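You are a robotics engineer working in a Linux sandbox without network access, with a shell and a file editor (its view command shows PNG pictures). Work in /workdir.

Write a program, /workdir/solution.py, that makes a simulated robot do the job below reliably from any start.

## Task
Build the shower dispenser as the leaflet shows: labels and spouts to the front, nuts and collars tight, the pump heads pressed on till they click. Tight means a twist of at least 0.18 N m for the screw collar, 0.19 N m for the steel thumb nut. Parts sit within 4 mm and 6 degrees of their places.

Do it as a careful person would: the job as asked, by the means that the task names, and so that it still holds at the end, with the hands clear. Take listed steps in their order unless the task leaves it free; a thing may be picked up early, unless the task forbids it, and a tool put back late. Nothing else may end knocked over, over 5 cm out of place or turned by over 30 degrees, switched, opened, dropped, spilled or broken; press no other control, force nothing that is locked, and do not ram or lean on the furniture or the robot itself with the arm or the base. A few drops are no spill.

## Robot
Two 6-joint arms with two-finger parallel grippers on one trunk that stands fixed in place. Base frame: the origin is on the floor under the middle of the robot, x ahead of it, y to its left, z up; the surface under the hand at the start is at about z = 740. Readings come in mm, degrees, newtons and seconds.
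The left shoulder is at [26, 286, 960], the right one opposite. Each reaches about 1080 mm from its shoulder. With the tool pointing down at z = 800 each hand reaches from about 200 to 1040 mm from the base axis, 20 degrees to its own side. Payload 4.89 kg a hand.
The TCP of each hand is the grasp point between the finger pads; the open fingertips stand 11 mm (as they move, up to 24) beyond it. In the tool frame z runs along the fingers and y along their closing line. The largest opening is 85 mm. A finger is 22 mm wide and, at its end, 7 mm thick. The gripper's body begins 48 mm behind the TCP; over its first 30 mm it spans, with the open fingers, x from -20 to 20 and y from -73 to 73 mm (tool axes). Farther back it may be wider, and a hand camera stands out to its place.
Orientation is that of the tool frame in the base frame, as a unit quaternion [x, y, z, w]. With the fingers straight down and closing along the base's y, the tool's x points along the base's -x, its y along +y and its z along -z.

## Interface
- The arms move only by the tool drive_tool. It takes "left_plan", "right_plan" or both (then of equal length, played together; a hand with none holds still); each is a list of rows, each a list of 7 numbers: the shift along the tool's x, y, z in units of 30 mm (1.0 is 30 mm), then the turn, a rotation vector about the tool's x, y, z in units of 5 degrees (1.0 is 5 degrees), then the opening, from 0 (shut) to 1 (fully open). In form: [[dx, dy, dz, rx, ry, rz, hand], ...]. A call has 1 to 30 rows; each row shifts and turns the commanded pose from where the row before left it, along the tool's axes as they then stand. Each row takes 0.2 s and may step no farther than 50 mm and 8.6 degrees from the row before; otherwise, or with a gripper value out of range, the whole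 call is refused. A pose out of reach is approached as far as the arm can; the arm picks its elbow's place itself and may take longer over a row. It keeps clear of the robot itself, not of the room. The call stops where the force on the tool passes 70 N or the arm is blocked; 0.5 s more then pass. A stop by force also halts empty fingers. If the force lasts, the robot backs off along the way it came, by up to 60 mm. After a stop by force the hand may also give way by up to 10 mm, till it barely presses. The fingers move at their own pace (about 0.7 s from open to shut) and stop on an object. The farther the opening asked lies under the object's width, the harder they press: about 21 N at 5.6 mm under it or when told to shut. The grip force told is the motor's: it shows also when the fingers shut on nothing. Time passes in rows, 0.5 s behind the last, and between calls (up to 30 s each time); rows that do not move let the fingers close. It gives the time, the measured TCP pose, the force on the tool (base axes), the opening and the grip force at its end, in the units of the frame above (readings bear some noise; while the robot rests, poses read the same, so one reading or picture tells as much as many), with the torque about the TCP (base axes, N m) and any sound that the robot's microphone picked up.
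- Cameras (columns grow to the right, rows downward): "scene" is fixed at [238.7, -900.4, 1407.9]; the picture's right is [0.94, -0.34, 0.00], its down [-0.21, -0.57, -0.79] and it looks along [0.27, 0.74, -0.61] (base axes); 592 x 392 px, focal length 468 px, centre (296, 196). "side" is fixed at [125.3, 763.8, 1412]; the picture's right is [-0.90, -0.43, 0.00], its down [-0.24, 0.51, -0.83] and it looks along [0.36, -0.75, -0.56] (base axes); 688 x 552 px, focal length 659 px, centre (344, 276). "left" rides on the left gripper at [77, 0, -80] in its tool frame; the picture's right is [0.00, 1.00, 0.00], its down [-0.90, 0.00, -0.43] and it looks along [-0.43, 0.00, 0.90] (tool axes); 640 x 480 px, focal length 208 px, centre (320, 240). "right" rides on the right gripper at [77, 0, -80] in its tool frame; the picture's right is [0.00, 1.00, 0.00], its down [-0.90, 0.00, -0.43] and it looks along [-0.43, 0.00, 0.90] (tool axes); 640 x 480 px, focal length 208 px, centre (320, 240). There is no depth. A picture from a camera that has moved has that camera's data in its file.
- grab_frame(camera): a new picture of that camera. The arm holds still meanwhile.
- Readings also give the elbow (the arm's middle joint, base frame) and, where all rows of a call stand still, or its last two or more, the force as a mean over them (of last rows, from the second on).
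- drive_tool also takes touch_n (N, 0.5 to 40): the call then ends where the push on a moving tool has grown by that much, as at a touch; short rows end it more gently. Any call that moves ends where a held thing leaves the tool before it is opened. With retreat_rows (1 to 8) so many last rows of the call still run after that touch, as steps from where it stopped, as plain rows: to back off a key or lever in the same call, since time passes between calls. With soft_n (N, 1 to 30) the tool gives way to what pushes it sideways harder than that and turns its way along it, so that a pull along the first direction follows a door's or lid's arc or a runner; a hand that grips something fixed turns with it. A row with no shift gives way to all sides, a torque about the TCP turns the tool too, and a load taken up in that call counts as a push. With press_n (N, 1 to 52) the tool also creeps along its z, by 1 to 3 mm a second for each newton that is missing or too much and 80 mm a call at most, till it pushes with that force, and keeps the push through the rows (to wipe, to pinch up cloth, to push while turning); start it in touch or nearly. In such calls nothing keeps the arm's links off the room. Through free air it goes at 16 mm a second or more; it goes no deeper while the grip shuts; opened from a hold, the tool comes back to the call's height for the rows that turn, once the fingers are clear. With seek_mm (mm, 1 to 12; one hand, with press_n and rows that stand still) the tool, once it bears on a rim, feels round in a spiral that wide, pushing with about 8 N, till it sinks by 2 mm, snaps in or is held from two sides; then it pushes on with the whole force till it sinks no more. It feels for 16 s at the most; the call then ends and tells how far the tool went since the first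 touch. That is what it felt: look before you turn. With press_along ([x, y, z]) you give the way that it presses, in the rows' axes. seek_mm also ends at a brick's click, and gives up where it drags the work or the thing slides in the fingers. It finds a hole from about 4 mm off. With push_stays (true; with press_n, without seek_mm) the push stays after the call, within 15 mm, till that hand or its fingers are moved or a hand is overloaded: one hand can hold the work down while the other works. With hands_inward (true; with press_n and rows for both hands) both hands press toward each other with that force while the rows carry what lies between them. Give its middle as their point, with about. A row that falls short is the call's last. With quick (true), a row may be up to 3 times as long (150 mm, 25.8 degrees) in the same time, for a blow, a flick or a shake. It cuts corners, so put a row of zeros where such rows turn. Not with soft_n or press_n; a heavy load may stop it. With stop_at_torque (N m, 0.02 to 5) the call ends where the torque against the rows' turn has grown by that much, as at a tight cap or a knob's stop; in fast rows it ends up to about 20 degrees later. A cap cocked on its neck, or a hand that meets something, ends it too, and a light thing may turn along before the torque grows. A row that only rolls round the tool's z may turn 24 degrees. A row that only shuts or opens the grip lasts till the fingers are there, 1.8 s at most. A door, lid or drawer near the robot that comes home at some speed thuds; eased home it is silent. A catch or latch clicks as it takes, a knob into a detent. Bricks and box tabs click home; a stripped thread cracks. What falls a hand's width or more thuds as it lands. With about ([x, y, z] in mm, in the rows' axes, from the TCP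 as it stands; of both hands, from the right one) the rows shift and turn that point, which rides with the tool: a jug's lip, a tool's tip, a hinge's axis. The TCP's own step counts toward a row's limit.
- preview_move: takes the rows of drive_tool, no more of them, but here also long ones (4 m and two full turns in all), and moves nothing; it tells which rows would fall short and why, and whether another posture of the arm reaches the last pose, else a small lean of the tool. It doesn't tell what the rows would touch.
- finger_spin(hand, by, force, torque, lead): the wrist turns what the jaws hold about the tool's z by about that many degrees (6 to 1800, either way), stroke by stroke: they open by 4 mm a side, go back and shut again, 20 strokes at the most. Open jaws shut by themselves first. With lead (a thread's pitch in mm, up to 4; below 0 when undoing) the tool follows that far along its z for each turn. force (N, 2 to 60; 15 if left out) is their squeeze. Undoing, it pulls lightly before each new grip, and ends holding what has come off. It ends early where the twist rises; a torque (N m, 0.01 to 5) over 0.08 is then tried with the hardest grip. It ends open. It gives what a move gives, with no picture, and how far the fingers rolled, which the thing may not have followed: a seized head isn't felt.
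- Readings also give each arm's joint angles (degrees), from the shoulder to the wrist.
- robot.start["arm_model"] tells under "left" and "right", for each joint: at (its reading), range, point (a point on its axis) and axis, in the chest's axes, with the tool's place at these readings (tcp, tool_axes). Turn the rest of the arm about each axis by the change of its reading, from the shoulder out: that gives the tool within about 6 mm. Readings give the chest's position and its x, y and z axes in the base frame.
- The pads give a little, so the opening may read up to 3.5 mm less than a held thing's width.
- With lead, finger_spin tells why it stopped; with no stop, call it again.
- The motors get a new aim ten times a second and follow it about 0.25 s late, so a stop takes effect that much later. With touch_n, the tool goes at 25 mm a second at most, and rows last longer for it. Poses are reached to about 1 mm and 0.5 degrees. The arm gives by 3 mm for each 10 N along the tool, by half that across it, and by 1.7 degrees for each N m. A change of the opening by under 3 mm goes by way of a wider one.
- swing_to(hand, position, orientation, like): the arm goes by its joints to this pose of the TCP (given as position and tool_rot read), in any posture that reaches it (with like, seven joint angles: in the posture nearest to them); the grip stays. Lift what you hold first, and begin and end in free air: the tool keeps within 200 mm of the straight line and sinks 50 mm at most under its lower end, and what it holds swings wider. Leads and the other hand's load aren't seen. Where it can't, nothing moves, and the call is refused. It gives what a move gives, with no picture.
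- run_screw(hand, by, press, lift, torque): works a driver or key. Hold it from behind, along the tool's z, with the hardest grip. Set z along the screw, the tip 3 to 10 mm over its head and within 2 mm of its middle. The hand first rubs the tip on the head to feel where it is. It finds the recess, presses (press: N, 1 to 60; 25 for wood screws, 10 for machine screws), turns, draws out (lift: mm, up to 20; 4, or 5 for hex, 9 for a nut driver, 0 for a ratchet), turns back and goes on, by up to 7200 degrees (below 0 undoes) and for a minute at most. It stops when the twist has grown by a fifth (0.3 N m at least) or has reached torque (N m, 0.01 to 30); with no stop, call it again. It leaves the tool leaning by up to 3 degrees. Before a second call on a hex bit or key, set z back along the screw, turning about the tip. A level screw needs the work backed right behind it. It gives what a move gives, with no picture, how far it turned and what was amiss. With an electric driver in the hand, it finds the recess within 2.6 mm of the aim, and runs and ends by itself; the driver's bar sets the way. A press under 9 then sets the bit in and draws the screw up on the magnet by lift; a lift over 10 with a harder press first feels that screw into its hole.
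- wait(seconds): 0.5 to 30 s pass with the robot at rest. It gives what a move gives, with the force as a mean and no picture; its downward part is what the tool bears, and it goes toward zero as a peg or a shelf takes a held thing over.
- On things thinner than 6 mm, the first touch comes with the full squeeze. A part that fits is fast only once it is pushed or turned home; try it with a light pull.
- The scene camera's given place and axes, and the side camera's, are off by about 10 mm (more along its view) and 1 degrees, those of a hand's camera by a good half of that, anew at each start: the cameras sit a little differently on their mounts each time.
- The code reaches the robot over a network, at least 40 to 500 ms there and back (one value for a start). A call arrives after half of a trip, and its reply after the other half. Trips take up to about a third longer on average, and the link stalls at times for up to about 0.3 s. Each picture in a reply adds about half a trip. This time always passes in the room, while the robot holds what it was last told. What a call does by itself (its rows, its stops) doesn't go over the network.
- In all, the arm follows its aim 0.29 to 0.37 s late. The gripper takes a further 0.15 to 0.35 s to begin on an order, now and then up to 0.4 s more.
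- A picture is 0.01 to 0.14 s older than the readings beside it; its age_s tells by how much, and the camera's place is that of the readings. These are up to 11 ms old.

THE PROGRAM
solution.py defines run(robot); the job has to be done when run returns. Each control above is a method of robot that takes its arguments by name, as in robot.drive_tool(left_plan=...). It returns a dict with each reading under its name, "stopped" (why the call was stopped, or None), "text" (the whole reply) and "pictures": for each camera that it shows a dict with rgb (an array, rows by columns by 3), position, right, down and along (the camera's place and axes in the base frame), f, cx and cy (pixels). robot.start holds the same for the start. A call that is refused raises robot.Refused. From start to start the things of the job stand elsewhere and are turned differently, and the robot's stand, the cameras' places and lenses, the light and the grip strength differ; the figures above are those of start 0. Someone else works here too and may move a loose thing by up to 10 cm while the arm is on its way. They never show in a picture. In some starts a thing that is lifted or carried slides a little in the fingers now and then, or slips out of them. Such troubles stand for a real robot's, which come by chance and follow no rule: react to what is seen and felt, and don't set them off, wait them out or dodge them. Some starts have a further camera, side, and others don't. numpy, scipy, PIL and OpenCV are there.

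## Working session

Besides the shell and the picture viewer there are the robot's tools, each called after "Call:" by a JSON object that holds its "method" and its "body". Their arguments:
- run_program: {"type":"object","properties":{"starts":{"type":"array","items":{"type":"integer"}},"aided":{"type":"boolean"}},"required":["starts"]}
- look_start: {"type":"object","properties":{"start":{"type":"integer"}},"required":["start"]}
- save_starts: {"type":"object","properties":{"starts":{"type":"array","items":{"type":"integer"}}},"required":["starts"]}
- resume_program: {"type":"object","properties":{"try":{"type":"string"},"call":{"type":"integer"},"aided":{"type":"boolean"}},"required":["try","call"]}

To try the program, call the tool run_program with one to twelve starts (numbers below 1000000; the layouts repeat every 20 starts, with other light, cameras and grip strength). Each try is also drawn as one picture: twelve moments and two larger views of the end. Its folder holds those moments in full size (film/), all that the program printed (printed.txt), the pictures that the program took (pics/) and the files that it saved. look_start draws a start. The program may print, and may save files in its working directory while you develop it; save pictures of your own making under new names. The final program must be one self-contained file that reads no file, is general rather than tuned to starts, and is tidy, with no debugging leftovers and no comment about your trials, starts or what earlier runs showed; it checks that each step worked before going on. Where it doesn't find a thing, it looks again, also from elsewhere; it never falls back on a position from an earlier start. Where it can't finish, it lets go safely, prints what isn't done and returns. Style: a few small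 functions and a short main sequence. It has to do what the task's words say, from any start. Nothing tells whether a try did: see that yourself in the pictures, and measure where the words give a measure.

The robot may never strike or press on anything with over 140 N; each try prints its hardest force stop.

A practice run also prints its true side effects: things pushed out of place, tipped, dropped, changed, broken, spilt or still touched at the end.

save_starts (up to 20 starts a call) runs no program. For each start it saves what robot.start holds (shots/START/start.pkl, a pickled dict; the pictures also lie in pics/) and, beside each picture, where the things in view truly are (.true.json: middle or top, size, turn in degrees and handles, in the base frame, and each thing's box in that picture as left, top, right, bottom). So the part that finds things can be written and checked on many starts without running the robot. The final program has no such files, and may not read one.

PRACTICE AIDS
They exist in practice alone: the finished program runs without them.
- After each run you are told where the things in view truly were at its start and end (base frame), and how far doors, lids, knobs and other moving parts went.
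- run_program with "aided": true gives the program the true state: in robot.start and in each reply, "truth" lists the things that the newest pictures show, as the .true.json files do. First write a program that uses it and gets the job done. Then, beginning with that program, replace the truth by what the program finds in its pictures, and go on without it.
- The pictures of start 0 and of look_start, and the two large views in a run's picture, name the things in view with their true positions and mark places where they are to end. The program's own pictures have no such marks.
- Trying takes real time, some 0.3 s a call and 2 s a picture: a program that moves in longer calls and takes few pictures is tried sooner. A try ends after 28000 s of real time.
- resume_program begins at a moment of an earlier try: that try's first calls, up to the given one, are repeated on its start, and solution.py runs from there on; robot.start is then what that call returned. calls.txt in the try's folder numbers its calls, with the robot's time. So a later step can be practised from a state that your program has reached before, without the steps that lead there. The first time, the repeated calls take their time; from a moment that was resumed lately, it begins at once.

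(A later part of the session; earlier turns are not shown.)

```bash
cd /workdir && ls && cat build.sh && wc -l src/*.py && cat src/a_*.py src/b_*.py
```

```text
H0.pkl
H1.pkl
Hx.pkl
alltruth.py
an1.py
an2.py
ba1.py
build.sh
cal0.py
crop.py
data.py
dbg.py
ef.py
geo.py
he0L.pkl
he0R.pkl
ih.py
ih2.py
ih3.py
ih4.py
ih5.py
lab.pkl
lay.py
lg.sh
lib0.py
lib1.py
m1.py
m2.py
m3.py
m4.py
m4b.py
mont.py
o1.txt
o2.txt
pics
pr.sh
runs
shots
sol.py
solution.py
src
src_022
start0
tb.py
tb2.py
tb3.py
td.py
tf.py
tl.py
tp.py
tr.py
tv.py
tv2.py
tv3.py
tvx.py
v
x1.py
x2.py
#!/bin/bash
cd /workdir; cat src/[a-z]_*.py > sol.py; if [ "$1" = final ]; then cp sol.py solution.py; else cat sol.py dbg.py > solution.py; fi; python -m pyflakes sol.py 2>/dev/null; python -c "import sol"
  193 src/a_shapes.py
  250 src/b_vision.py
  128 src/c_arm.py
  213 src/d_bench.py
  225 src/e_handling.py
  153 src/f_job.py
 1162 total
"""Builds the shower dispenser: bottles, lock bar, thumb nuts, pumps, collars, pump heads.

Everything is found with the two hand cameras, by fitting the parts' known shapes to the
edges in the pictures. Units: mm, degrees, N, N m. A pose is a 4 x 4 matrix in the base frame.
"""
from collections import namedtuple
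from contextlib import suppress
from itertools import islice
from operator import itemgetter

import cv2
import numpy as np
from scipy.optimize import least_squares
from scipy.spatial.transform import Rotation

TABLE = 740.0


# ---------------------------------------------------------------- poses

def frame(x=0.0, y=0.0, z=0.0, yaw=0.0):
    return nudge([x, y, z, 0, 0, yaw])


def nudge(step):
    """The pose made of a shift and a rotation vector."""
    pose = np.eye(4)
    pose[:3, :3] = Rotation.from_rotvec(step[3:], degrees=True).as_matrix()
    pose[:3, 3] = step[:3]
    return pose


def apply(pose, points):
    return np.asarray(points, float) @ pose[:3, :3].T + pose[:3, 3]


def yaw_of(pose):
    return np.degrees(np.arctan2(-pose[0, 1], pose[1, 1]))


def tilt_of(pose):
    return np.degrees(np.arccos(min(1.0, abs(pose[2, 2]))))


def wrap(angle, period=360):
    return (angle + period / 2) % period - period / 2


def apart(a, b):
    """The level distance between two poses."""
    return np.linalg.norm(a[:2, 3] - b[:2, 3])


def raised(pose, height):
    return frame(z=height) @ pose


def upright(pose, z):
    return frame(*pose[:2, 3], z, yaw_of(pose))


inv = np.linalg.inv


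# ---------------------------------------------------------------- shapes
# An edge is a list of samples, each a point and a second one a little farther along it.
# A part's frame has its origin in the middle of its foot; its front looks along -y.

def line(a, b, pitch=6.0):
    a, b = np.array(a, float), np.array(b, float)
    length = np.linalg.norm(b - a)
    count = max(2, round(length / pitch))
    points = a + (b - a) * np.linspace(0, 1, count + 2)[1:-1, None]
    return np.stack([points, points + (b - a) / length * 0.1], 1)


def ring(radius, z, x=0.0):
    angles = np.linspace(0, 2 * np.pi, int(10 + 1.5 * radius), endpoint=False)[:, None] + [0, 0.01]
    return np.stack([x + radius * np.cos(angles), radius * np.sin(angles), z + 0 * angles], -1)


def rect(x0, x1, y0, y1, z, pitch=6.0):
    corners = [(x0, y0, z), (x1, y0, z), (x1, y1, z), (x0, y1, z)]
    return np.vstack([line(corners[i - 1], corners[i], pitch) for i in range(4)])


def uprights(xs, ys, z0, z1):
    return np.vstack([line((x, y, z0), (x, y, z1), 8) for x in xs for y in ys])


def block(x0, x1, y0, y1, z0, z1, corner=0.0):
    return [(x0 + x1) / 2, (y0 + y1) / 2, (z0 + z1) / 2, (x1 - x0) / 2, (y1 - y0) / 2, (z1 - z0) / 2, corner]


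def rod(radius, z0, z1, x=0.0):
    return block(x - radius, x + radius, -radius, radius, z0, z1, radius)


def gap(points, solids):
    """How far the points lie outside these blocks and rods."""
    out = abs(points - solids[..., :3]) - solids[..., 3:6]
    flat, high = out[..., :2] + solids[..., 6:], out[..., 2]
    flat = np.linalg.norm(np.maximum(flat, 0), axis=-1) + np.minimum(flat.max(-1), 0) - solids[..., 6]
    return np.hypot(np.maximum(flat, 0), np.maximum(high, 0)) + np.minimum(np.maximum(flat, high), 0)


class Shape:
    """marks: level edges to search for; edges: further ones to fit; face: points of known
    colour; blocks: upright blocks and rods; flanks: rods whose outline is fitted too;
    period: the turn after which it looks the same, 0 for a round part."""

    def __init__(self, marks, blocks, face=(), edges=(), flanks=(), period=0):
        self.marks, self.edges = np.vstack(marks), np.vstack([np.empty((0, 2, 3)), *edges])
        self.blocks, self.flanks = np.reshape(blocks, (-1, 7)), np.reshape(flanks, (-1, 7))
        self.solids = np.vstack([self.blocks, self.flanks])
        self.face, self.period = np.reshape(face, (-1, 3)).astype(float), period
        self.radius = np.linalg.norm(self.marks[:, 0, :2], axis=1).max(initial=0)
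        self.height = (self.solids[:, 2] + self.solids[:, 5]).max()

    def outline(self, eye):
        """All edge samples as seen from eye."""
        edges = [self.marks, self.edges]
        for x, y, z, radius, _, half, _ in self.flanks:
            toward = np.arctan2(eye[1] - y, eye[0] - x)
            spread = np.arccos(radius / max(radius, np.hypot(eye[0] - x, eye[1] - y)))
            for angle in (toward - spread, toward + spread):
                foot = np.array([x + radius * np.cos(angle), y + radius * np.sin(angle), z])
                edges.append(line(foot - [0, 0, half], foot + [0, 0, half], max(3.0, half / 5)))
        return np.vstack(edges)

    def distance(self, points):
        return gap(points[..., None, :], self.solids).min(-1)

    def hides(self, points, eye):
        """Which points lie behind a solid, as seen from eye."""
        rays = (eye - points) / np.linalg.norm(eye - points, axis=1, keepdims=True) + 1e-9
        middle, half = self.solids[:, None, :3], self.solids[:, None, 3:6]
        walls = (np.stack([middle - half, middle + half]) - points) / rays
        enter, leave = np.maximum(walls.min(0).max(-1), 1.5), walls.max(0).min(-1)
        solid, point = crossed = np.nonzero(enter < leave)
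        probes = points[point] + rays[point] * np.linspace(enter[crossed], leave[crossed], 7)[..., None]
        return np.isin(np.arange(len(points)), point[gap(probes, self.solids[solid]).min(0) < -0.3])


def dots(radius, z):
    return ring(radius, z)[::2, 0]


POCKETS, STUDS = (-78.0, 0.0, 78.0), (-137.0, 137.0)
SHAPES = {
    'bracket': Shape(
        marks=[*(line((x + side, -24, 26), (x + side, 24, 26), 8) for x in POCKETS for side in (-26, 26)),
               *(line((x - 24, -26, 26), (x + 24, -26, 26), 8) for x in POCKETS),
               *(line((x, -32, z), (x, 32, z), 10) for x, z in ((-158, 8), (-112, 26), (112, 26), (158, 8))),
               line((-158, 32.4, 63), (158, 32.4, 63), 10)],
        edges=[line((-158, -32, 8), (-112, -32, 8)), line((112, -32, 8), (158, -32, 8)),
               line((-112, -32, 26), (112, -32, 26), 12), uprights((-158, 158), (32,), 8, 63)],
        face=[(x, y, 26) for x in (-108, -39, 39, 108) for y in (-20, 0, 20)],
        blocks=[block(-158, 158, -32, 36, 0, 8), block(-112, 112, -32, 32, 0, 26), block(-158, 158, 32.4, 36, 0, 63)],
        flanks=[rod(radius, z0, z1, x) for x in STUDS for radius, z0, z1 in ((5.8, 8, 93), (2.6, 93, 117.5))],
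        period=360),
    'bottle': Shape(
        marks=[ring(8, 112.5), ring(12, 112.5), rect(-24, 24, -24, 24, 84)],
        edges=[rect(-24.3, 24.3, -24.3, 24.3, 0.7), uprights((-23.8, 23.8), (-23.8, 23.8), 4, 81)],
        face=[*dots(10, 112.5), *dots(19, 85)],
        blocks=[block(-25, 25, -25, 25, 0, 85, 4), rod(12, 85, 112.5)], period=90),
    'bar': Shape(
        marks=[rect(-153, 153, -20, 20, 8, 8), *(ring(14, 8, x) for x in POCKETS), *(ring(3.4, 8, x) for x in STUDS)],
        edges=[rect(-153, 153, -20, 20, 0, 8)],
        face=[(x, y, 8) for x in (-146, -115, -39, 39, 115, 146) for y in (-12, 12)],
        blocks=[block(-153, 153, -20, 20, 0, 8)], period=180),
    'rest': Shape(marks=[rect(-100, 100, -26, 26, 18)], blocks=[block(-100, 100, -26, 26, 0, 12)]),
    'nut': Shape(marks=[ring(12.1, 14), ring(2.9, 14)], face=dots(7.5, 14), blocks=[rod(12.5, 0, 14)]),
    'collar': Shape(marks=[ring(16.2, 18), ring(6.45, 18)], face=dots(11.5, 18), blocks=[rod(16.5, 0, 18)]),
    'pump': Shape(
        marks=[ring(11.9, 94), ring(3.3, 121.4)], face=dots(9, 95),
        edges=[ring(2.4, 2.6), ring(7.5, 67.5), ring(6, 95), ring(5.9, 110.5)],
        blocks=[rod(11.8, 93.8, 94.2), rod(3.3, 118, 121.4)],
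        flanks=[rod(2.4, 2.6, 62), rod(7.6, 67.5, 93), rod(5.9, 95, 110.5), rod(4.2, 111, 118)]),
    'head': Shape(
        marks=[ring(11.4, 19.3), rect(-3.7, 3.7, -35.5, -13, 17.5, 3)[:-2]],
        edges=[ring(12.1, 0.3), rect(-3.7, 3.7, -35.5, -13, 13, 3)[:-2]],
        face=[*dots(7, 19.3), *((0, -y, 17.5) for y in range(15, 35, 2))],
        blocks=[block(-3.7, 3.7, -35.5, 0, 13, 17.5), rod(11.4, 0, 19.3)], flanks=[rod(12.1, 0.3, 18)], period=360),
    'rack': Shape(
        marks=[rect(-95, 95, -21, 21, 101)], face=[(x, y, 101) for x in (-85, -30, 30, 85) for y in (-12, 12)],
        blocks=[block(-97, 97, -21, 21, 93, 101), block(-97, 97, -30, 30, 0, 8),
                block(-97, -88, -25, 25, 0, 93), block(88, 97, -25, 25, 0, 93)], period=180),
    'leaflet': Shape(
        marks=[line((-212, 0, 0), (212, 0, 0), 10)], edges=[line((x, 0, 0), (x, 140, 200), 10) for x in (-212, 212)],
        face=[(x, 14, 20) for x in range(-200, 201, 25)],
        blocks=[block(-212, 212, 0.7 * z, 190, 0, z) for z in range(19, 267, 19)], period=360),
}


# ---------------------------------------------------------------- pictures

# log(red / green) and log(blue / green) against the table's colour, and how far they stray
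COLOURS = {'orange': (0.86, -1.0, 0.35), 'cream': (0.28, -0.36, 0.09), 'green': (-0.31, -0.61, 0.3),
           'grey': (0.23, -0.23, 0.13), 'paper': (0.23, -0.23, 0.13), 'wood': (0.5, -0.6, 0.18)}
TIPS = np.array([0.0, 23.1, 112.1])  # the middle between the open fingertips, in a hand camera's axes


class Thing:
    """place: its x and z on the bracket, once it sits there; origin: where it was last picked up."""

    def __init__(self, kind, pose, colour='grey', shape=None):
        self.kind, self.pose, self.colour, self.shape = kind, pose, colour, shape or SHAPES[kind]
        self.place, self.origin = None, pose

    def distance(self, points):
        return self.shape.distance(apply(inv(self.pose), points))


def joined(things, origin, view):
    """One thing made of these, which stand square to origin, with the marks that the view shows."""
    marks, blocks, edges, flanks = [], [], [], []
    for thing in things:
        shape, shift = thing.shape, (inv(origin) @ thing.pose)[:3, 3]
        shown = view.sees(apply(thing.pose, shape.marks[:, 0]), things)
        marks.append(shape.marks[shown] + shift)
        edges += [shape.marks[~shown] + shift, shape.edges + shift]
        blocks += [*shape.blocks + [*shift, 0, 0, 0, 0]]
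        flanks += [*shape.flanks + [*shift, 0, 0, 0, 0]]
    return Thing('assembly', origin, shape=Shape(marks, blocks, edges=edges, flanks=flanks, period=360))


def fingertip(width):
    """How far the fingertips stand beyond the TCP at this opening."""
    return 0.92 * np.sqrt(57.15 ** 2 - (width / 2 - 4.93) ** 2) - 28.6


def finger(width):
    """Corners of the finger on the +y side, from its tip to its knuckle, in the tool frame."""
    y, z = width / 2, fingertip(width)
    rungs = [(11, y, y + 7.5, z), (11, y, y + 15, z - 18), (14, y, y + 32, z - 42), (20, y, 73, -55)]
    return np.array([[(side * x, across, height) for side in (-1, 1) for across in (inner, outer)]
                     for x, inner, outer, height in rungs])


def place_of(picture):
    return np.vstack([np.column_stack([picture[key] for key in ('right', 'down', 'along', 'position')]), [0, 0, 0, 1]])


class View:
    """A hand camera's picture; mount corrects the camera's given place."""

    def __init__(self, picture, mount):
        self.given = place_of(picture)
        self.focal, self.centre = picture['f'], np.array([picture['cx'], picture['cy']]) - 0.5
        self.remount(mount)
        rgb = picture['rgb'].astype(np.float32) + 2
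        blue = rgb[(rgb[..., 2] > 1.28 * rgb[..., 0]) & (rgb[..., 2] > 35)]
        rgb /= np.median(blue if len(blue) > 500 else rgb.reshape(-1, 3), axis=0)
        self.image = cv2.GaussianBlur(100 * np.sqrt(rgb), (0, 0), 0.6)
        self.chroma = 2 * np.log(self.image[..., ::2] / self.image[..., 1:2])
        self.free = np.ones(rgb.shape[:2], np.float32)
        self.free[385:] = 0
        for side in (-1, 1):
            corners = self.project(apply(picture['tool'], finger(picture['width']) * [1, side, 1]))
            for link in zip(corners, corners[1:]):
                cv2.fillConvexPoly(self.free, cv2.convexHull(np.vstack(link).round().astype(np.int32)), 0)
        self.free = cv2.erode(self.free, np.ones((5, 5)), borderValue=0)

    def remount(self, mount):
        pose = self.given @ frame(*TIPS) @ nudge(mount) @ frame(*-TIPS)
        self.eye, self.to_camera = pose[:3, 3], inv(pose)

    def project(self, points):
        local = apply(self.to_camera, points)
        return local[..., :2] / np.maximum(local[..., 2:], 1.0) * self.focal + self.centre

    def likeness(self, colour):
        *chroma, spread = COLOURS[colour]
        return np.exp(-0.5 * ((self.chroma - np.float32(chroma)) ** 2).sum(-1) / spread ** 2)

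    def sees(self, points, things):
        """Which points neither the fingers nor these things hide."""
        seen = sample(self.free, self.project(points)[None])[0] > 0.99
        for thing in things:
            local = inv(thing.pose)
            seen &= ~thing.shape.hides(apply(local, points), apply(local, self.eye))
        return seen

    def match(self, edges, reach):
        """For each edge sample: the strongest edge within reach pixels across it, the way
        across, and whether there is one."""
        ends = self.project(edges)
        at, along = ends[:, 0], ends[:, 1] - ends[:, 0]
        along /= np.linalg.norm(along, axis=1, keepdims=True) + 1e-9
        across = along[:, ::-1] * [-1, 1]
        offsets = np.arange(-reach - 0.5, reach + 0.51, 0.25)
        path = at[:, None] + across[:, None] * offsets[:, None]
        profile = sum(sample(self.image, path + along[:, None] * side, cv2.BORDER_REPLICATE) for side in (-1, 0, 1)) / 3
        slope = np.linalg.norm(profile[:, 4:] - profile[:, :-4], axis=2)
        before, here, after = slope[:, :-2], slope[:, 1:-1], slope[:, 2:]
        peaks = here * (here >= before) * (here > after)
        best = np.arange(len(at)), (peaks * np.exp(-0.5 * (offsets[3:-3] / reach) ** 2)).argmax(1)
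        offset = offsets[3:-3][best[1]] + 0.125 * ((before - after) / (before - 2 * here + after - 1e-6))[best]
        found = peaks[best] > 4
        return at + across * (offset * found)[:, None], across, found


def sample(image, pixels, border=cv2.BORDER_CONSTANT):
    return cv2.remap(image, pixels.astype(np.float32), None, cv2.INTER_LINEAR, borderMode=border)


def scan(thing, views, around, reach, turn, count=1):
    """The poses, level with around and within reach and turn of it, where the thing's marks
    and colour show best in the views. Gives (score, pose), the best first."""
    shape = thing.shape
    cell = (1.0 if shape.radius < 30 else 1.3 if shape.radius < 50 else 2.0) * np.interp(np.max(reach), (8, 50), (0.6, 1.5))
    turn = min(turn, shape.period / 2)
    steps = round(turn * shape.radius / 240)
    half = np.ceil(np.broadcast_to(reach, 2) / cell).astype(int)
    pad = int(shape.radius / cell) + 2
    grid = np.stack(np.meshgrid(*(np.arange(-n - pad, n + pad + 1) * cell for n in half), indexing='ij'), -1)
    likeness = [view.likeness(thing.colour) for view in views]
    lines, tints = {}, {}
    for z in {*shape.marks[:, 0, 2].round(1), *shape.face[:, 2]}:
        plane = apply(around, np.dstack([grid, np.full(grid.shape[:2], z)]))
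        line_sum, tint_sum, weights = 0j, 0.0, 1e-3
        for view, like in zip(views, likeness):
            pixels = view.project(plane)
            weight = sample(view.free, pixels) * (300 / np.linalg.norm(plane - view.eye, axis=2)) ** 4
            flat = cv2.GaussianBlur(sample(view.image, pixels, cv2.BORDER_REPLICATE), (0, 0), 0.6)
            doubled = ((np.gradient(flat, axis=0) + 1j * np.gradient(flat, axis=1)) ** 2).sum(-1)
            line_sum = line_sum - weight * doubled / (abs(doubled) + 20)
            tint_sum, weights = tint_sum + weight * sample(like, pixels), weights + weight
        lines[z], tints[z] = (line_sum / (weights + 0.1)).astype(np.complex64), np.float32(tint_sum / weights)

    def under(layers, point):
        i, j = np.rint(point[:2] / cell).astype(int) + pad
        return layers[point[2].round(1)][i:i + 2 * half[0] + 1, j:j + 2 * half[1] + 1]

    best, best_yaw = np.zeros((2, *(2 * half + 1)), np.float32)
    for yaw in np.arange(-steps, steps + 1) * turn / max(steps, 1):
        turned = frame(yaw=yaw)
        marks = apply(turned, shape.marks)
        ways = np.exp(-2j * np.angle((marks[:, 1] - marks[:, 0]) @ [1, 1j, 0])).astype(np.complex64)
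        score = sum(under(lines, point) * way for point, way in zip(marks[:, 0], ways)).real / len(ways)
        if len(shape.face):
            score *= sum(under(tints, point) for point in apply(turned, shape.face)) / len(shape.face)
        best_yaw[score > best] = yaw
        best = np.maximum(best, score)
    found = []
    for _ in range(count):
        i, j = np.unravel_index(best.argmax(), best.shape)
        found.append((float(best[i, j]), around @ frame(*((i, j) - half) * cell, 0, best_yaw[i, j])))
        cv2.circle(best, (int(j), int(i)), int(20 / cell), 0, -1)
    return found


ON_TABLE = (10, 10, 0, 0, 0, 20)


def fit(thing, views, others=(), slack=ON_TABLE, about=None, reaches=(3, 2, 1.5, 1.2), mount=None):
    """Moves the thing till its edges lie on those in the views, and tells what share of them
    does. slack is how far it may shift and turn along the axes of about, its own if left out.
    A mount, if given, is refined in place along with it, by six more figures of slack."""
    start, about = thing.pose, thing.pose if about is None else about
    slack = np.array(slack, float)
    step, loose, given = 0 * slack, slack > 0, np.copy(mount)

    def settle(values):
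        step[loose] = values
        thing.pose = about @ nudge(step[:6]) @ inv(about) @ start
        if mount is not None:
            mount[:] = given + step[6:]
            for view in views:
                view.remount(mount)

    def misfit(values):
        settle(values)
        gaps = [((view.project(apply(thing.pose, points)) - at) * across).sum(1) for view, points, at, across in pairs]
        return np.concatenate([*gaps, values / slack[loose]])

    for reach in reaches:
        pairs, total = [], 0
        for view in views:
            edges = thing.shape.outline(apply(inv(thing.pose), view.eye))
            edges = edges[view.sees(apply(thing.pose, edges[:, 0]), [thing, *others])]
            if len(edges):
                at, across, found = view.match(apply(thing.pose, edges), reach)
                pairs.append((view, edges[found, 0], at[found], across[found]))
                total += len(edges)
        if total < 10:
            return 0.0
        gaps = misfit(least_squares(misfit, step[loose], loss='cauchy', f_scale=max(0.3, reach / 4), max_nfev=12).x)
    return (abs(gaps[:-loose.sum()]) < 0.7).sum() / total


def refit(thing, views, others=(), **options):
    """A fit, tried again from farther off where the first leaves many edges unexplained."""
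    start = thing.pose
    best = fit(thing, views, others, **options), thing.pose
    if best[0] < 0.75:
        thing.pose = start
        best = max(best, (fit(thing, views, others, reaches=(6, 4, 2, 1.2), **options), thing.pose), key=itemgetter(0))
    thing.pose = best[1]
    return best[0]


def candidates(like, others, views, reach, turn, count=1):
    """Up to count things like this one, round its pose, in places that none of the others takes."""
    found = []
    for score, pose in scan(like, views, like.pose, reach, turn, count + 3 * (np.max(reach) > 20)):
        trial = Thing(like.kind, pose, like.colour, like.shape)
        middle = apply(pose, [0, 0, like.shape.height / 2])
        taken = np.max(reach) > 20 and any(other.distance(middle) < 2 for other in others + found)
        if score > (0.2 if np.max(reach) > 20 else 0.12) and not taken and len(found) < count:
            nearest = sorted(views, key=lambda view: np.linalg.norm(view.eye - middle))[:4]
            if refit(trial, nearest, others) > (0.4 if like.colour == 'grey' else 0.3):
                found.append(trial)
    return found


def rough_mount(pictures):
    """The camera's shift on its mount, from where its open fingertips show in all pictures."""
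    bright = cv2.GaussianBlur(np.max([picture['rgb'].max(2) for picture in pictures], 0), (0, 0), 0.7)
    dark = np.uint8(bright < 0.5 * np.median(bright[200:330, 280:360]))
    _, labels = cv2.connectedComponents(cv2.morphologyEx(dark, cv2.MORPH_OPEN, np.ones((3, 3))))
    hand = np.isin(labels, labels[-1]) & (labels > 0)
    tips = []
    for first in (170, 320):
        rows, columns = np.nonzero(hand[230:, first:first + 150])
        tips.append((first + columns[rows <= rows.min() + 2].mean(), 229.5 + rows.min()))
    seen = (np.array(tips) + 0.5 - [pictures[0]['cx'], pictures[0]['cy']]) / pictures[0]['f']
    return np.r_[TIPS - np.r_[seen.mean(0), 1] * 91 / (seen[1, 0] - seen[0, 0]), 0, 0, 0]


def print_on(bottle, side, view, others):
    """How strongly the label's lines of print show on this side; None if the view can't tell."""
    across, height = np.meshgrid(np.arange(-13.0, 14), np.arange(76.0, 22, -1))
    points = apply(bottle.pose @ frame(yaw=side), np.dstack([across, 0 * across - 25, height]))
    pixels = view.project(points)
    area = cv2.contourArea(np.float32(pixels[[0, 0, -1, -1], [0, -1, -1, 0]]))
    if area < 350 or not view.sees(points[::7, ::13].reshape(-1, 3), [bottle, *others]).all():
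        return None
    profile = sample(view.image, pixels).mean((1, 2))
    bands = sum(weight * np.exp(-0.5 * ((height[:, 0] - z) / 2.5) ** 2) for z, weight in ((69, 0.7), (49, 1), (32, 0.4)))
    terms = np.column_stack([bands, np.vander(np.linspace(-1, 1, len(bands)), 5)])
    return abs(np.linalg.lstsq(terms, profile, rcond=None)[0][0]) / profile.mean()
```

```bash
cd /workdir && cat src/c_*.py src/d_*.py
```

```text
# ---------------------------------------------------------------- arms

DOWN = np.diag([-1.0, 1, -1, 1])  # the tool pointing down; at yaw 0 its camera is on the robot's side
CAMERA = np.array([[0, -0.9028, -0.4301, 77], [1, 0, 0, 0], [0, -0.4301, 0.9028, -80], [0, 0, 0, 1]])
REACH = 915.0  # of the TCP with the tool down, from an arm's hub


class Trouble(Exception):
    """A step has not worked."""


def hand_points(width):
    """Points all over the lower side of the hand, in the tool frame."""
    rungs = finger(width)
    links = [np.linspace(low, high, 6) for low, high in zip(rungs, rungs[1:])]
    fingers = np.concatenate([np.linspace(link[:, :2], link[:, 2:], 5).reshape(-1, 3) for link in links])
    camera = [(x, y, -74) for x in (65, 82, 100) for y in (-14, 0, 14)]
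    return np.vstack([fingers, fingers * [1, -1, 1], camera, dots(55, -80), dots(15, -48)])


class Arm:
    def __init__(self, robot, name):
        self.robot, self.name, self.side = robot, name, 1 if name == 'left' else -1
        self.hub = np.array([60.0, 420 * self.side, 718])
        self.mount, self.camera_offsets = np.zeros(6), []
        self.held, self.grip, self.opening, self.clicked = None, None, 85.0, False
        self.read(robot.start)

    def read(self, reply):
        self.pose = frame(*reply[self.name + '_position'])
        self.pose[:3, :3] = Rotation.from_quat(reply[self.name + '_tool_rot']).as_matrix()
        self.width = reply[self.name + '_gripper_width']
        self.clicked = self.clicked or 'snap' in reply['text']
        if self.held:
            self.held.pose = self.pose @ self.grip
        return reply

    def bulk(self):
        """Points all over the hand and what it holds, in the tool frame."""
        points = hand_points(max(self.width, self.opening))
        return np.vstack([points, apply(self.grip, self.held.shape.outline([1e3, 0, 0])[:, 0])]) if self.held else points

    def heading(self, pose):
        return np.degrees(np.arctan2(pose[1, 3] - 286 * self.side, pose[0, 3] - 26))

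    def twist(self, pose):
        """How far the wrist is rolled from its middle in this pose."""
        return wrap(yaw_of(pose) - self.heading(pose))

    def spare(self, pose):
        return REACH - np.linalg.norm(pose[:3, 3] - self.hub)

    def reaches(self, pose):
        return self.spare(pose) > 0 and abs(self.twist(pose)) < 160

    def path(self, start, goal, step=45.0):
        """Poses in a straight line to goal, with the wrist rolling within its range."""
        ends = []
        for pose in (start, goal):
            yaw = self.heading(pose) + self.twist(pose)
            lean = Rotation.from_matrix((frame(yaw=-yaw) @ pose @ DOWN)[:3, :3]).as_rotvec(degrees=True)
            ends.append(np.r_[pose[:3, 3], yaw, lean])
        change = ends[1] - ends[0]
        count = int(max(np.linalg.norm(change[:3]) / step, (abs(change[3]) + np.linalg.norm(change[4:])) / 8)) + 1
        return [frame(*way[:4]) @ nudge([0, 0, 0, *way[4:]]) @ DOWN for way in np.linspace(*ends, count + 1)]

    def drive(self, steps, **options):
        """Runs these steps, each a pose as seen from the one before."""
        rows = [[*step[:3, 3] / 30, *Rotation.from_matrix(step[:3, :3]).as_rotvec(degrees=True) / 5, self.opening / 85]
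                for step in steps]
        for first in range(0, len(rows), 30):
            plan = {self.name + '_plan': np.array(rows[first:first + 30]).tolist()}
            try:
                reply = self.read(self.robot.drive_tool(**plan, **options))
            except self.robot.Refused as refusal:
                raise Trouble(f'a move was refused: {refusal}') from None
            if self.held and abs(self.width - HANDLING[self.held.kind].width) > 5:
                part, self.held = self.held, None
                raise Trouble(f'the {part.kind} has left the fingers')
            if reply['stopped']:
                break
        return reply

    def move(self, goal, step=45.0, **options):
        poses = self.path(self.pose, goal, step)
        reply = self.drive([inv(a) @ b for a, b in zip(poses, poses[1:])], **options)
        if not options and np.linalg.norm((self.pose - goal)[:3, 3]) > 12:
            raise Trouble(f'the {self.name} arm fell short: {reply["stopped"]}')
        return reply

    def settle(self, goal, within=0.4):
        """Moves to goal, then takes out what error is left."""
        self.move(goal)
        for _ in range(6):
            if apart(self.pose, goal) < within and abs(wrap(yaw_of(self.pose) - yaw_of(goal))) < 0.8 * within:
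                break
            self.move(0.3 * self.pose + 0.7 * goal)

    def lower(self, goal, force):
        """Goes down to goal in stages, each aimed anew, till a push of that force stops it."""
        depth = self.pose[2, 3] - goal[2, 3]
        for height in np.linspace(depth, 0, int(np.clip(depth / 9, 1, 4)) + 1)[1:]:
            if self.move(raised(goal, height), step=4, touch_n=force)['stopped']:
                break

    def spin(self, **options):
        return self.read(self.robot.finger_spin(hand=self.name, force=15, **options))

    def set_opening(self, opening):
        self.opening = min(opening, 85)
        self.drive([np.eye(4)])

    def picture(self):
        """A picture, with the camera's place brought in line with the TCP's readings."""
        picture = dict(self.robot.grab_frame(camera=self.name)['pictures'][self.name])
        tool = place_of(picture) @ inv(CAMERA)
        self.camera_offsets.append((tool - self.pose)[:3, 3])
        offset = np.median(self.camera_offsets, axis=0)
        picture['position'] = picture['position'] - offset
        self.pose = frame(*-offset) @ tool
        if self.held:
            self.held.pose = self.pose @ self.grip
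        return picture | {'tool': self.pose, 'width': self.width}

    def look(self):
        return View(self.picture(), self.mount)


# ---------------------------------------------------------------- the bench: what lies where

# kind, colour, how many, height of the foot; those that are surest to find come first
STOCK = [('leaflet', 'paper', 1, TABLE), ('rack', 'wood', 1, TABLE), ('bracket', 'grey', 1, TABLE),
         ('bottle', 'orange', 1, TABLE), ('bottle', 'cream', 1, TABLE), ('bottle', 'green', 1, TABLE),
         ('pump', 'grey', 3, TABLE + 8), ('collar', 'grey', 3, TABLE), ('nut', 'grey', 2, TABLE),
         ('head', 'grey', 3, TABLE)]
SIDES = (0, 90, 180, 270)
MIDDLE, EXTENT = frame(675, 0, 0, -90), (650, 375)  # the part of the table that the arms reach


class Bench:
    def __init__(self, robot):
        self.robot = robot
        self.arms = [Arm(robot, 'right'), Arm(robot, 'left')]
        self.things, self.bracket = [], None

    def all(self, kind):
        return [thing for thing in self.things if thing.kind == kind]

    def but(self, *things):
        return [thing for thing in self.things if thing not in things]

    def mounted(self):
        return [thing for thing in self.things if thing.place]

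    def seat(self, place):
        return self.bracket.pose @ frame(place[0], 0, place[1])

    def clearance(self, points, *ignored):
        """The least distance from these points to the things on the bench."""
        middle = points.mean(0)
        span = np.linalg.norm(points - middle, axis=1).max()
        return min([50, *(thing.distance(points).min() for thing in self.but(*ignored)
                          if thing.distance(middle) < span + 50)])

    def room(self, arm, poses):
        """The least clearance of the hand, with what it holds, in these poses."""
        points = arm.bulk()
        return min(self.clearance(apply(pose, points), arm.held) for pose in poses)

    def go(self, arm, goal):
        """Takes the hand to goal: directly if that is near and free, else over all things."""
        other = self.arms[arm is self.arms[0]]
        if np.linalg.norm(other.pose[:3, 3] - self.berth(other)[:3, 3]) > 30:
            self.travel(other, self.berth(other))
        if apart(arm.pose, goal) < 120 and self.room(arm, arm.path(arm.pose, goal, 10)[1:]) > 12:
            return arm.move(goal)
        return self.travel(arm, goal)

    def travel(self, arm, goal):
        """Up, across and down; a part is carried no higher than it has to be."""
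        hang = max(pose[2, 3] - apply(pose, arm.bulk())[:, 2].min() for pose in (arm.pose, goal))
        for height in np.arange(TABLE + (45 if arm.held else 150) + hang, 1200, 20):
            route = [*self.climb(arm, arm.pose, height), *self.climb(arm, goal, height)[::-1]]
            if self.room(arm, arm.path(route[1], route[2], 15)) > 18:
                break
        for pose in [*route, goal]:
            if np.linalg.norm(pose[:3, 3] - arm.pose[:3, 3]) > 4 or pose is goal:
                arm.move(pose)

    @staticmethod
    def climb(arm, pose, height):
        """Up from pose as far as the arm reaches, then on to that height nearer to its hub."""
        out, height = pose[:2, 3] - arm.hub[:2], max(height, pose[2, 3])
        ceiling = arm.hub[2] + np.sqrt(max(0, REACH ** 2 - out @ out))
        excess = max(0, 1 - np.sqrt(REACH ** 2 - (height - arm.hub[2]) ** 2) / np.linalg.norm(out))
        return raised(pose, np.clip(ceiling, pose[2, 3], height) - pose[2, 3]), frame(*-excess * out, height - pose[2, 3]) @ pose

    @staticmethod
    def berth(arm):
        return frame(400, 540 * arm.side, 1080) @ DOWN

    def overview(self, arm, yaw=0, shift=0):
        """Pictures of this arm's half of the table."""
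        pictures = []
        for x, y in ((500, 420), (720, 400), (740, 90), (500, 110)):
            self.go(arm, frame(x - shift / 2, (y + shift) * arm.side, 1060, yaw * arm.side) @ DOWN)
            pictures.append(arm.picture())
        return pictures

    def calibrate(self, arm, pictures):
        """Finds how the camera sits on the hand, from views of the lock bar from all sides; gives the bar."""
        views = [View(picture, rough_mount(pictures)) for picture in pictures]
        pose = scan(Thing('bar', None), views, raised(MIDDLE, TABLE + 12), EXTENT, 45)[0][1]
        for x, y, z, yaw in ((0, 0, 940, 0), (0, 40, 940, -90), (0, -40, 940, 90), (20, 0, 1040, -150 * arm.side)):
            arm.move(frame(pose[0, 3] + x, pose[1, 3] + y, z, yaw + arm.heading(pose) * (z > 1000)) @ DOWN)
            pictures = [*pictures, arm.picture()]
        results = []
        for lean in (0, 0.7, -0.7):
            mount = rough_mount(pictures) + [0, 0, 0, lean, 0, 0]
            views = [View(picture, mount) for picture in pictures]
            bar = Thing('bar', scan(Thing('bar', None), views[:4], pose, 20, 4)[0][1])
            fit(bar, views, slack=ON_TABLE + (0, 0, 0, 1, 1, 1), mount=mount, reaches=(8, 6, 4, 3))
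            results.append((fit(bar, views, slack=ON_TABLE + (1,) * 6, mount=mount), mount, bar))
        share, arm.mount, bar = max(results, key=itemgetter(0))
        return bar if share > 0.65 else None

    def survey(self):
        """Calibrates both cameras and finds everything on the table."""
        views = []
        for arm in self.arms:
            for yaw, shift in ((0, 0), (30, 40), (-30, -40)):
                pictures = self.overview(arm, yaw, shift)
                bar = self.calibrate(arm, pictures)
                if bar:
                    break
            else:
                raise Trouble('the lock bar is not to be found')
            views += [View(picture, arm.mount) for picture in pictures]
        self.things = [bar, Thing('rest', upright(bar.pose, TABLE))]
        self.take_stock(views)

    def overviews(self):
        """Pictures of the whole table, each time from other places."""
        for yaw, shift in ((50, 40), (-50, -50), (90, -20)):
            yield [View(picture, arm.mount) for arm in self.arms for picture in self.overview(arm, yaw, shift)]

    def take_stock(self, views):
        """Adds the things that are still missing."""
        for kind, colour, count, foot in STOCK:
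            missing = count - sum(thing.colour == colour for thing in self.all(kind))
            if missing:
                like = Thing(kind, raised(MIDDLE, foot), colour)
                self.things += candidates(like, self.things, views, EXTENT, 45 if kind == 'leaflet' else 180, missing)

    def pick(self, kind, colour='grey'):
        """The loose thing of this kind that has the most room round it; looks for one if none is known."""
        overviews = self.overviews()
        while not (loose := [thing for thing in self.all(kind) if thing.colour == colour and not thing.place]):
            views = next(overviews, None)
            if not views:
                raise Trouble(f'no {kind} is to be found')
            self.take_stock(views)
        return max(loose, key=lambda thing: self.clearance(apply(thing.pose, dots(25, 20)), thing))

    def spot(self, thing, views, reach=12, turn=10):
        """Finds the thing in these views, near where it was."""
        found = candidates(thing, self.but(thing), views, reach, turn)
        if found:
            thing.pose = found[0].pose
        return bool(found)

    def spot_assembly(self, view, reach=8, turn=3):
        """Finds the bracket with all that is on it."""
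        whole = joined(self.mounted(), self.bracket.pose, view)
        found = len(whole.shape.marks) > 40 and candidates(whole, self.but(*self.mounted()), [view], reach, turn)
        if found:
            self.shift_assembly(found[0].pose)
        return bool(found)

    def shift_assembly(self, pose):
        self.bracket.pose = pose
        for thing in self.mounted():
            thing.pose = self.seat(thing.place)

    def vantage(self, arm, pose, height, back=0, yaws=range(0, 360, 15)):
        """A free hand pose, at this height or over it and drawn back by so much, from which to look down on pose."""
        for z in np.arange(height, 1100, 20):
            hands = [frame(*pose[:2, 3], z, yaw) @ frame(back) @ DOWN for yaw in yaws]
            for hand in sorted(hands, key=lambda hand: abs(arm.twist(hand)) - 3 * min(0, arm.spare(hand))):
                hand = self.climb(arm, hand, z)[1]
                if abs(arm.twist(hand)) < 160 and self.room(arm, [hand]) > 15:
                    return hand
        return self.climb(arm, frame(*pose[:2, 3], 1130, arm.heading(pose)) @ DOWN, 1130)[1]

    def nearest_arm(self, pose):
        return max(self.arms, key=lambda arm: arm.spare(pose))

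    def find(self, thing):
        """Looks for a thing that is no longer where it was: from above that place, then all over the table."""
        arm, views = self.nearest_arm(thing.pose), []
        thing.pose, arm.opening = upright(thing.pose, thing.origin[2, 3]), 85
        for height, back in ((980, 0), (1040, -110), (1040, 80)):
            self.go(arm, self.vantage(arm, thing.pose, height, back))
            views.append(arm.look())
            if self.spot(thing, views, 140, 180):
                return
        for views in self.overviews():
            thing.pose = raised(MIDDLE, thing.pose[2, 3])
            if self.spot(thing, views, EXTENT, 180):
                return
        raise Trouble(f'a {thing.kind} is not to be found')

    def watch(self, view, part):
        """Keeps track of the loose things round the part."""
        for thing in self.but(part):
            if thing.kind in HANDLING and not thing.place and apart(thing.pose, part.pose) < 200:
                if view.sees(apply(thing.pose, thing.shape.face), self.but(thing)).all():
                    self.spot(thing, [view]) or self.spot(thing, [view], 120, 180)

    def face_label(self, arm, bottle):
        """Turns the bottle's frame so that its front is the side with the label; tells whether it could."""
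        stands, seen = {}, {}
        for side in SIDES:
            hands = (bottle.pose @ frame(yaw=side + skew) @ frame(0, -out, height, 90) @ DOWN
                     for out, height in ((25, 155), (10, 190), (0, 155)) for skew in (0, 25, -25))
            stands[side] = next((hand for hand in hands if arm.reaches(hand) and self.room(arm, [hand]) > 10), None)
        stands = {side: hand for side, hand in stands.items() if hand is not None}
        while stands and max(seen.values(), default=0) < 0.045:
            side = min(stands, key=lambda side: abs(arm.twist(stands[side]) - arm.twist(arm.pose)))
            self.go(arm, stands.pop(side))
            view = arm.look()
            if not self.spot(bottle, [view]):
                raise Trouble('the bottle has moved')
            if (strength := print_on(bottle, side, view, self.but(bottle))) is not None:
                seen[side] = strength
        labelled = [max(seen, key=seen.get)] if max(seen.values(), default=0) > 0.025 else [*{*SIDES} - {*seen}]
        if len(labelled) == 1:
            bottle.pose = bottle.pose @ frame(yaw=labelled[0])
        return len(labelled) == 1
```

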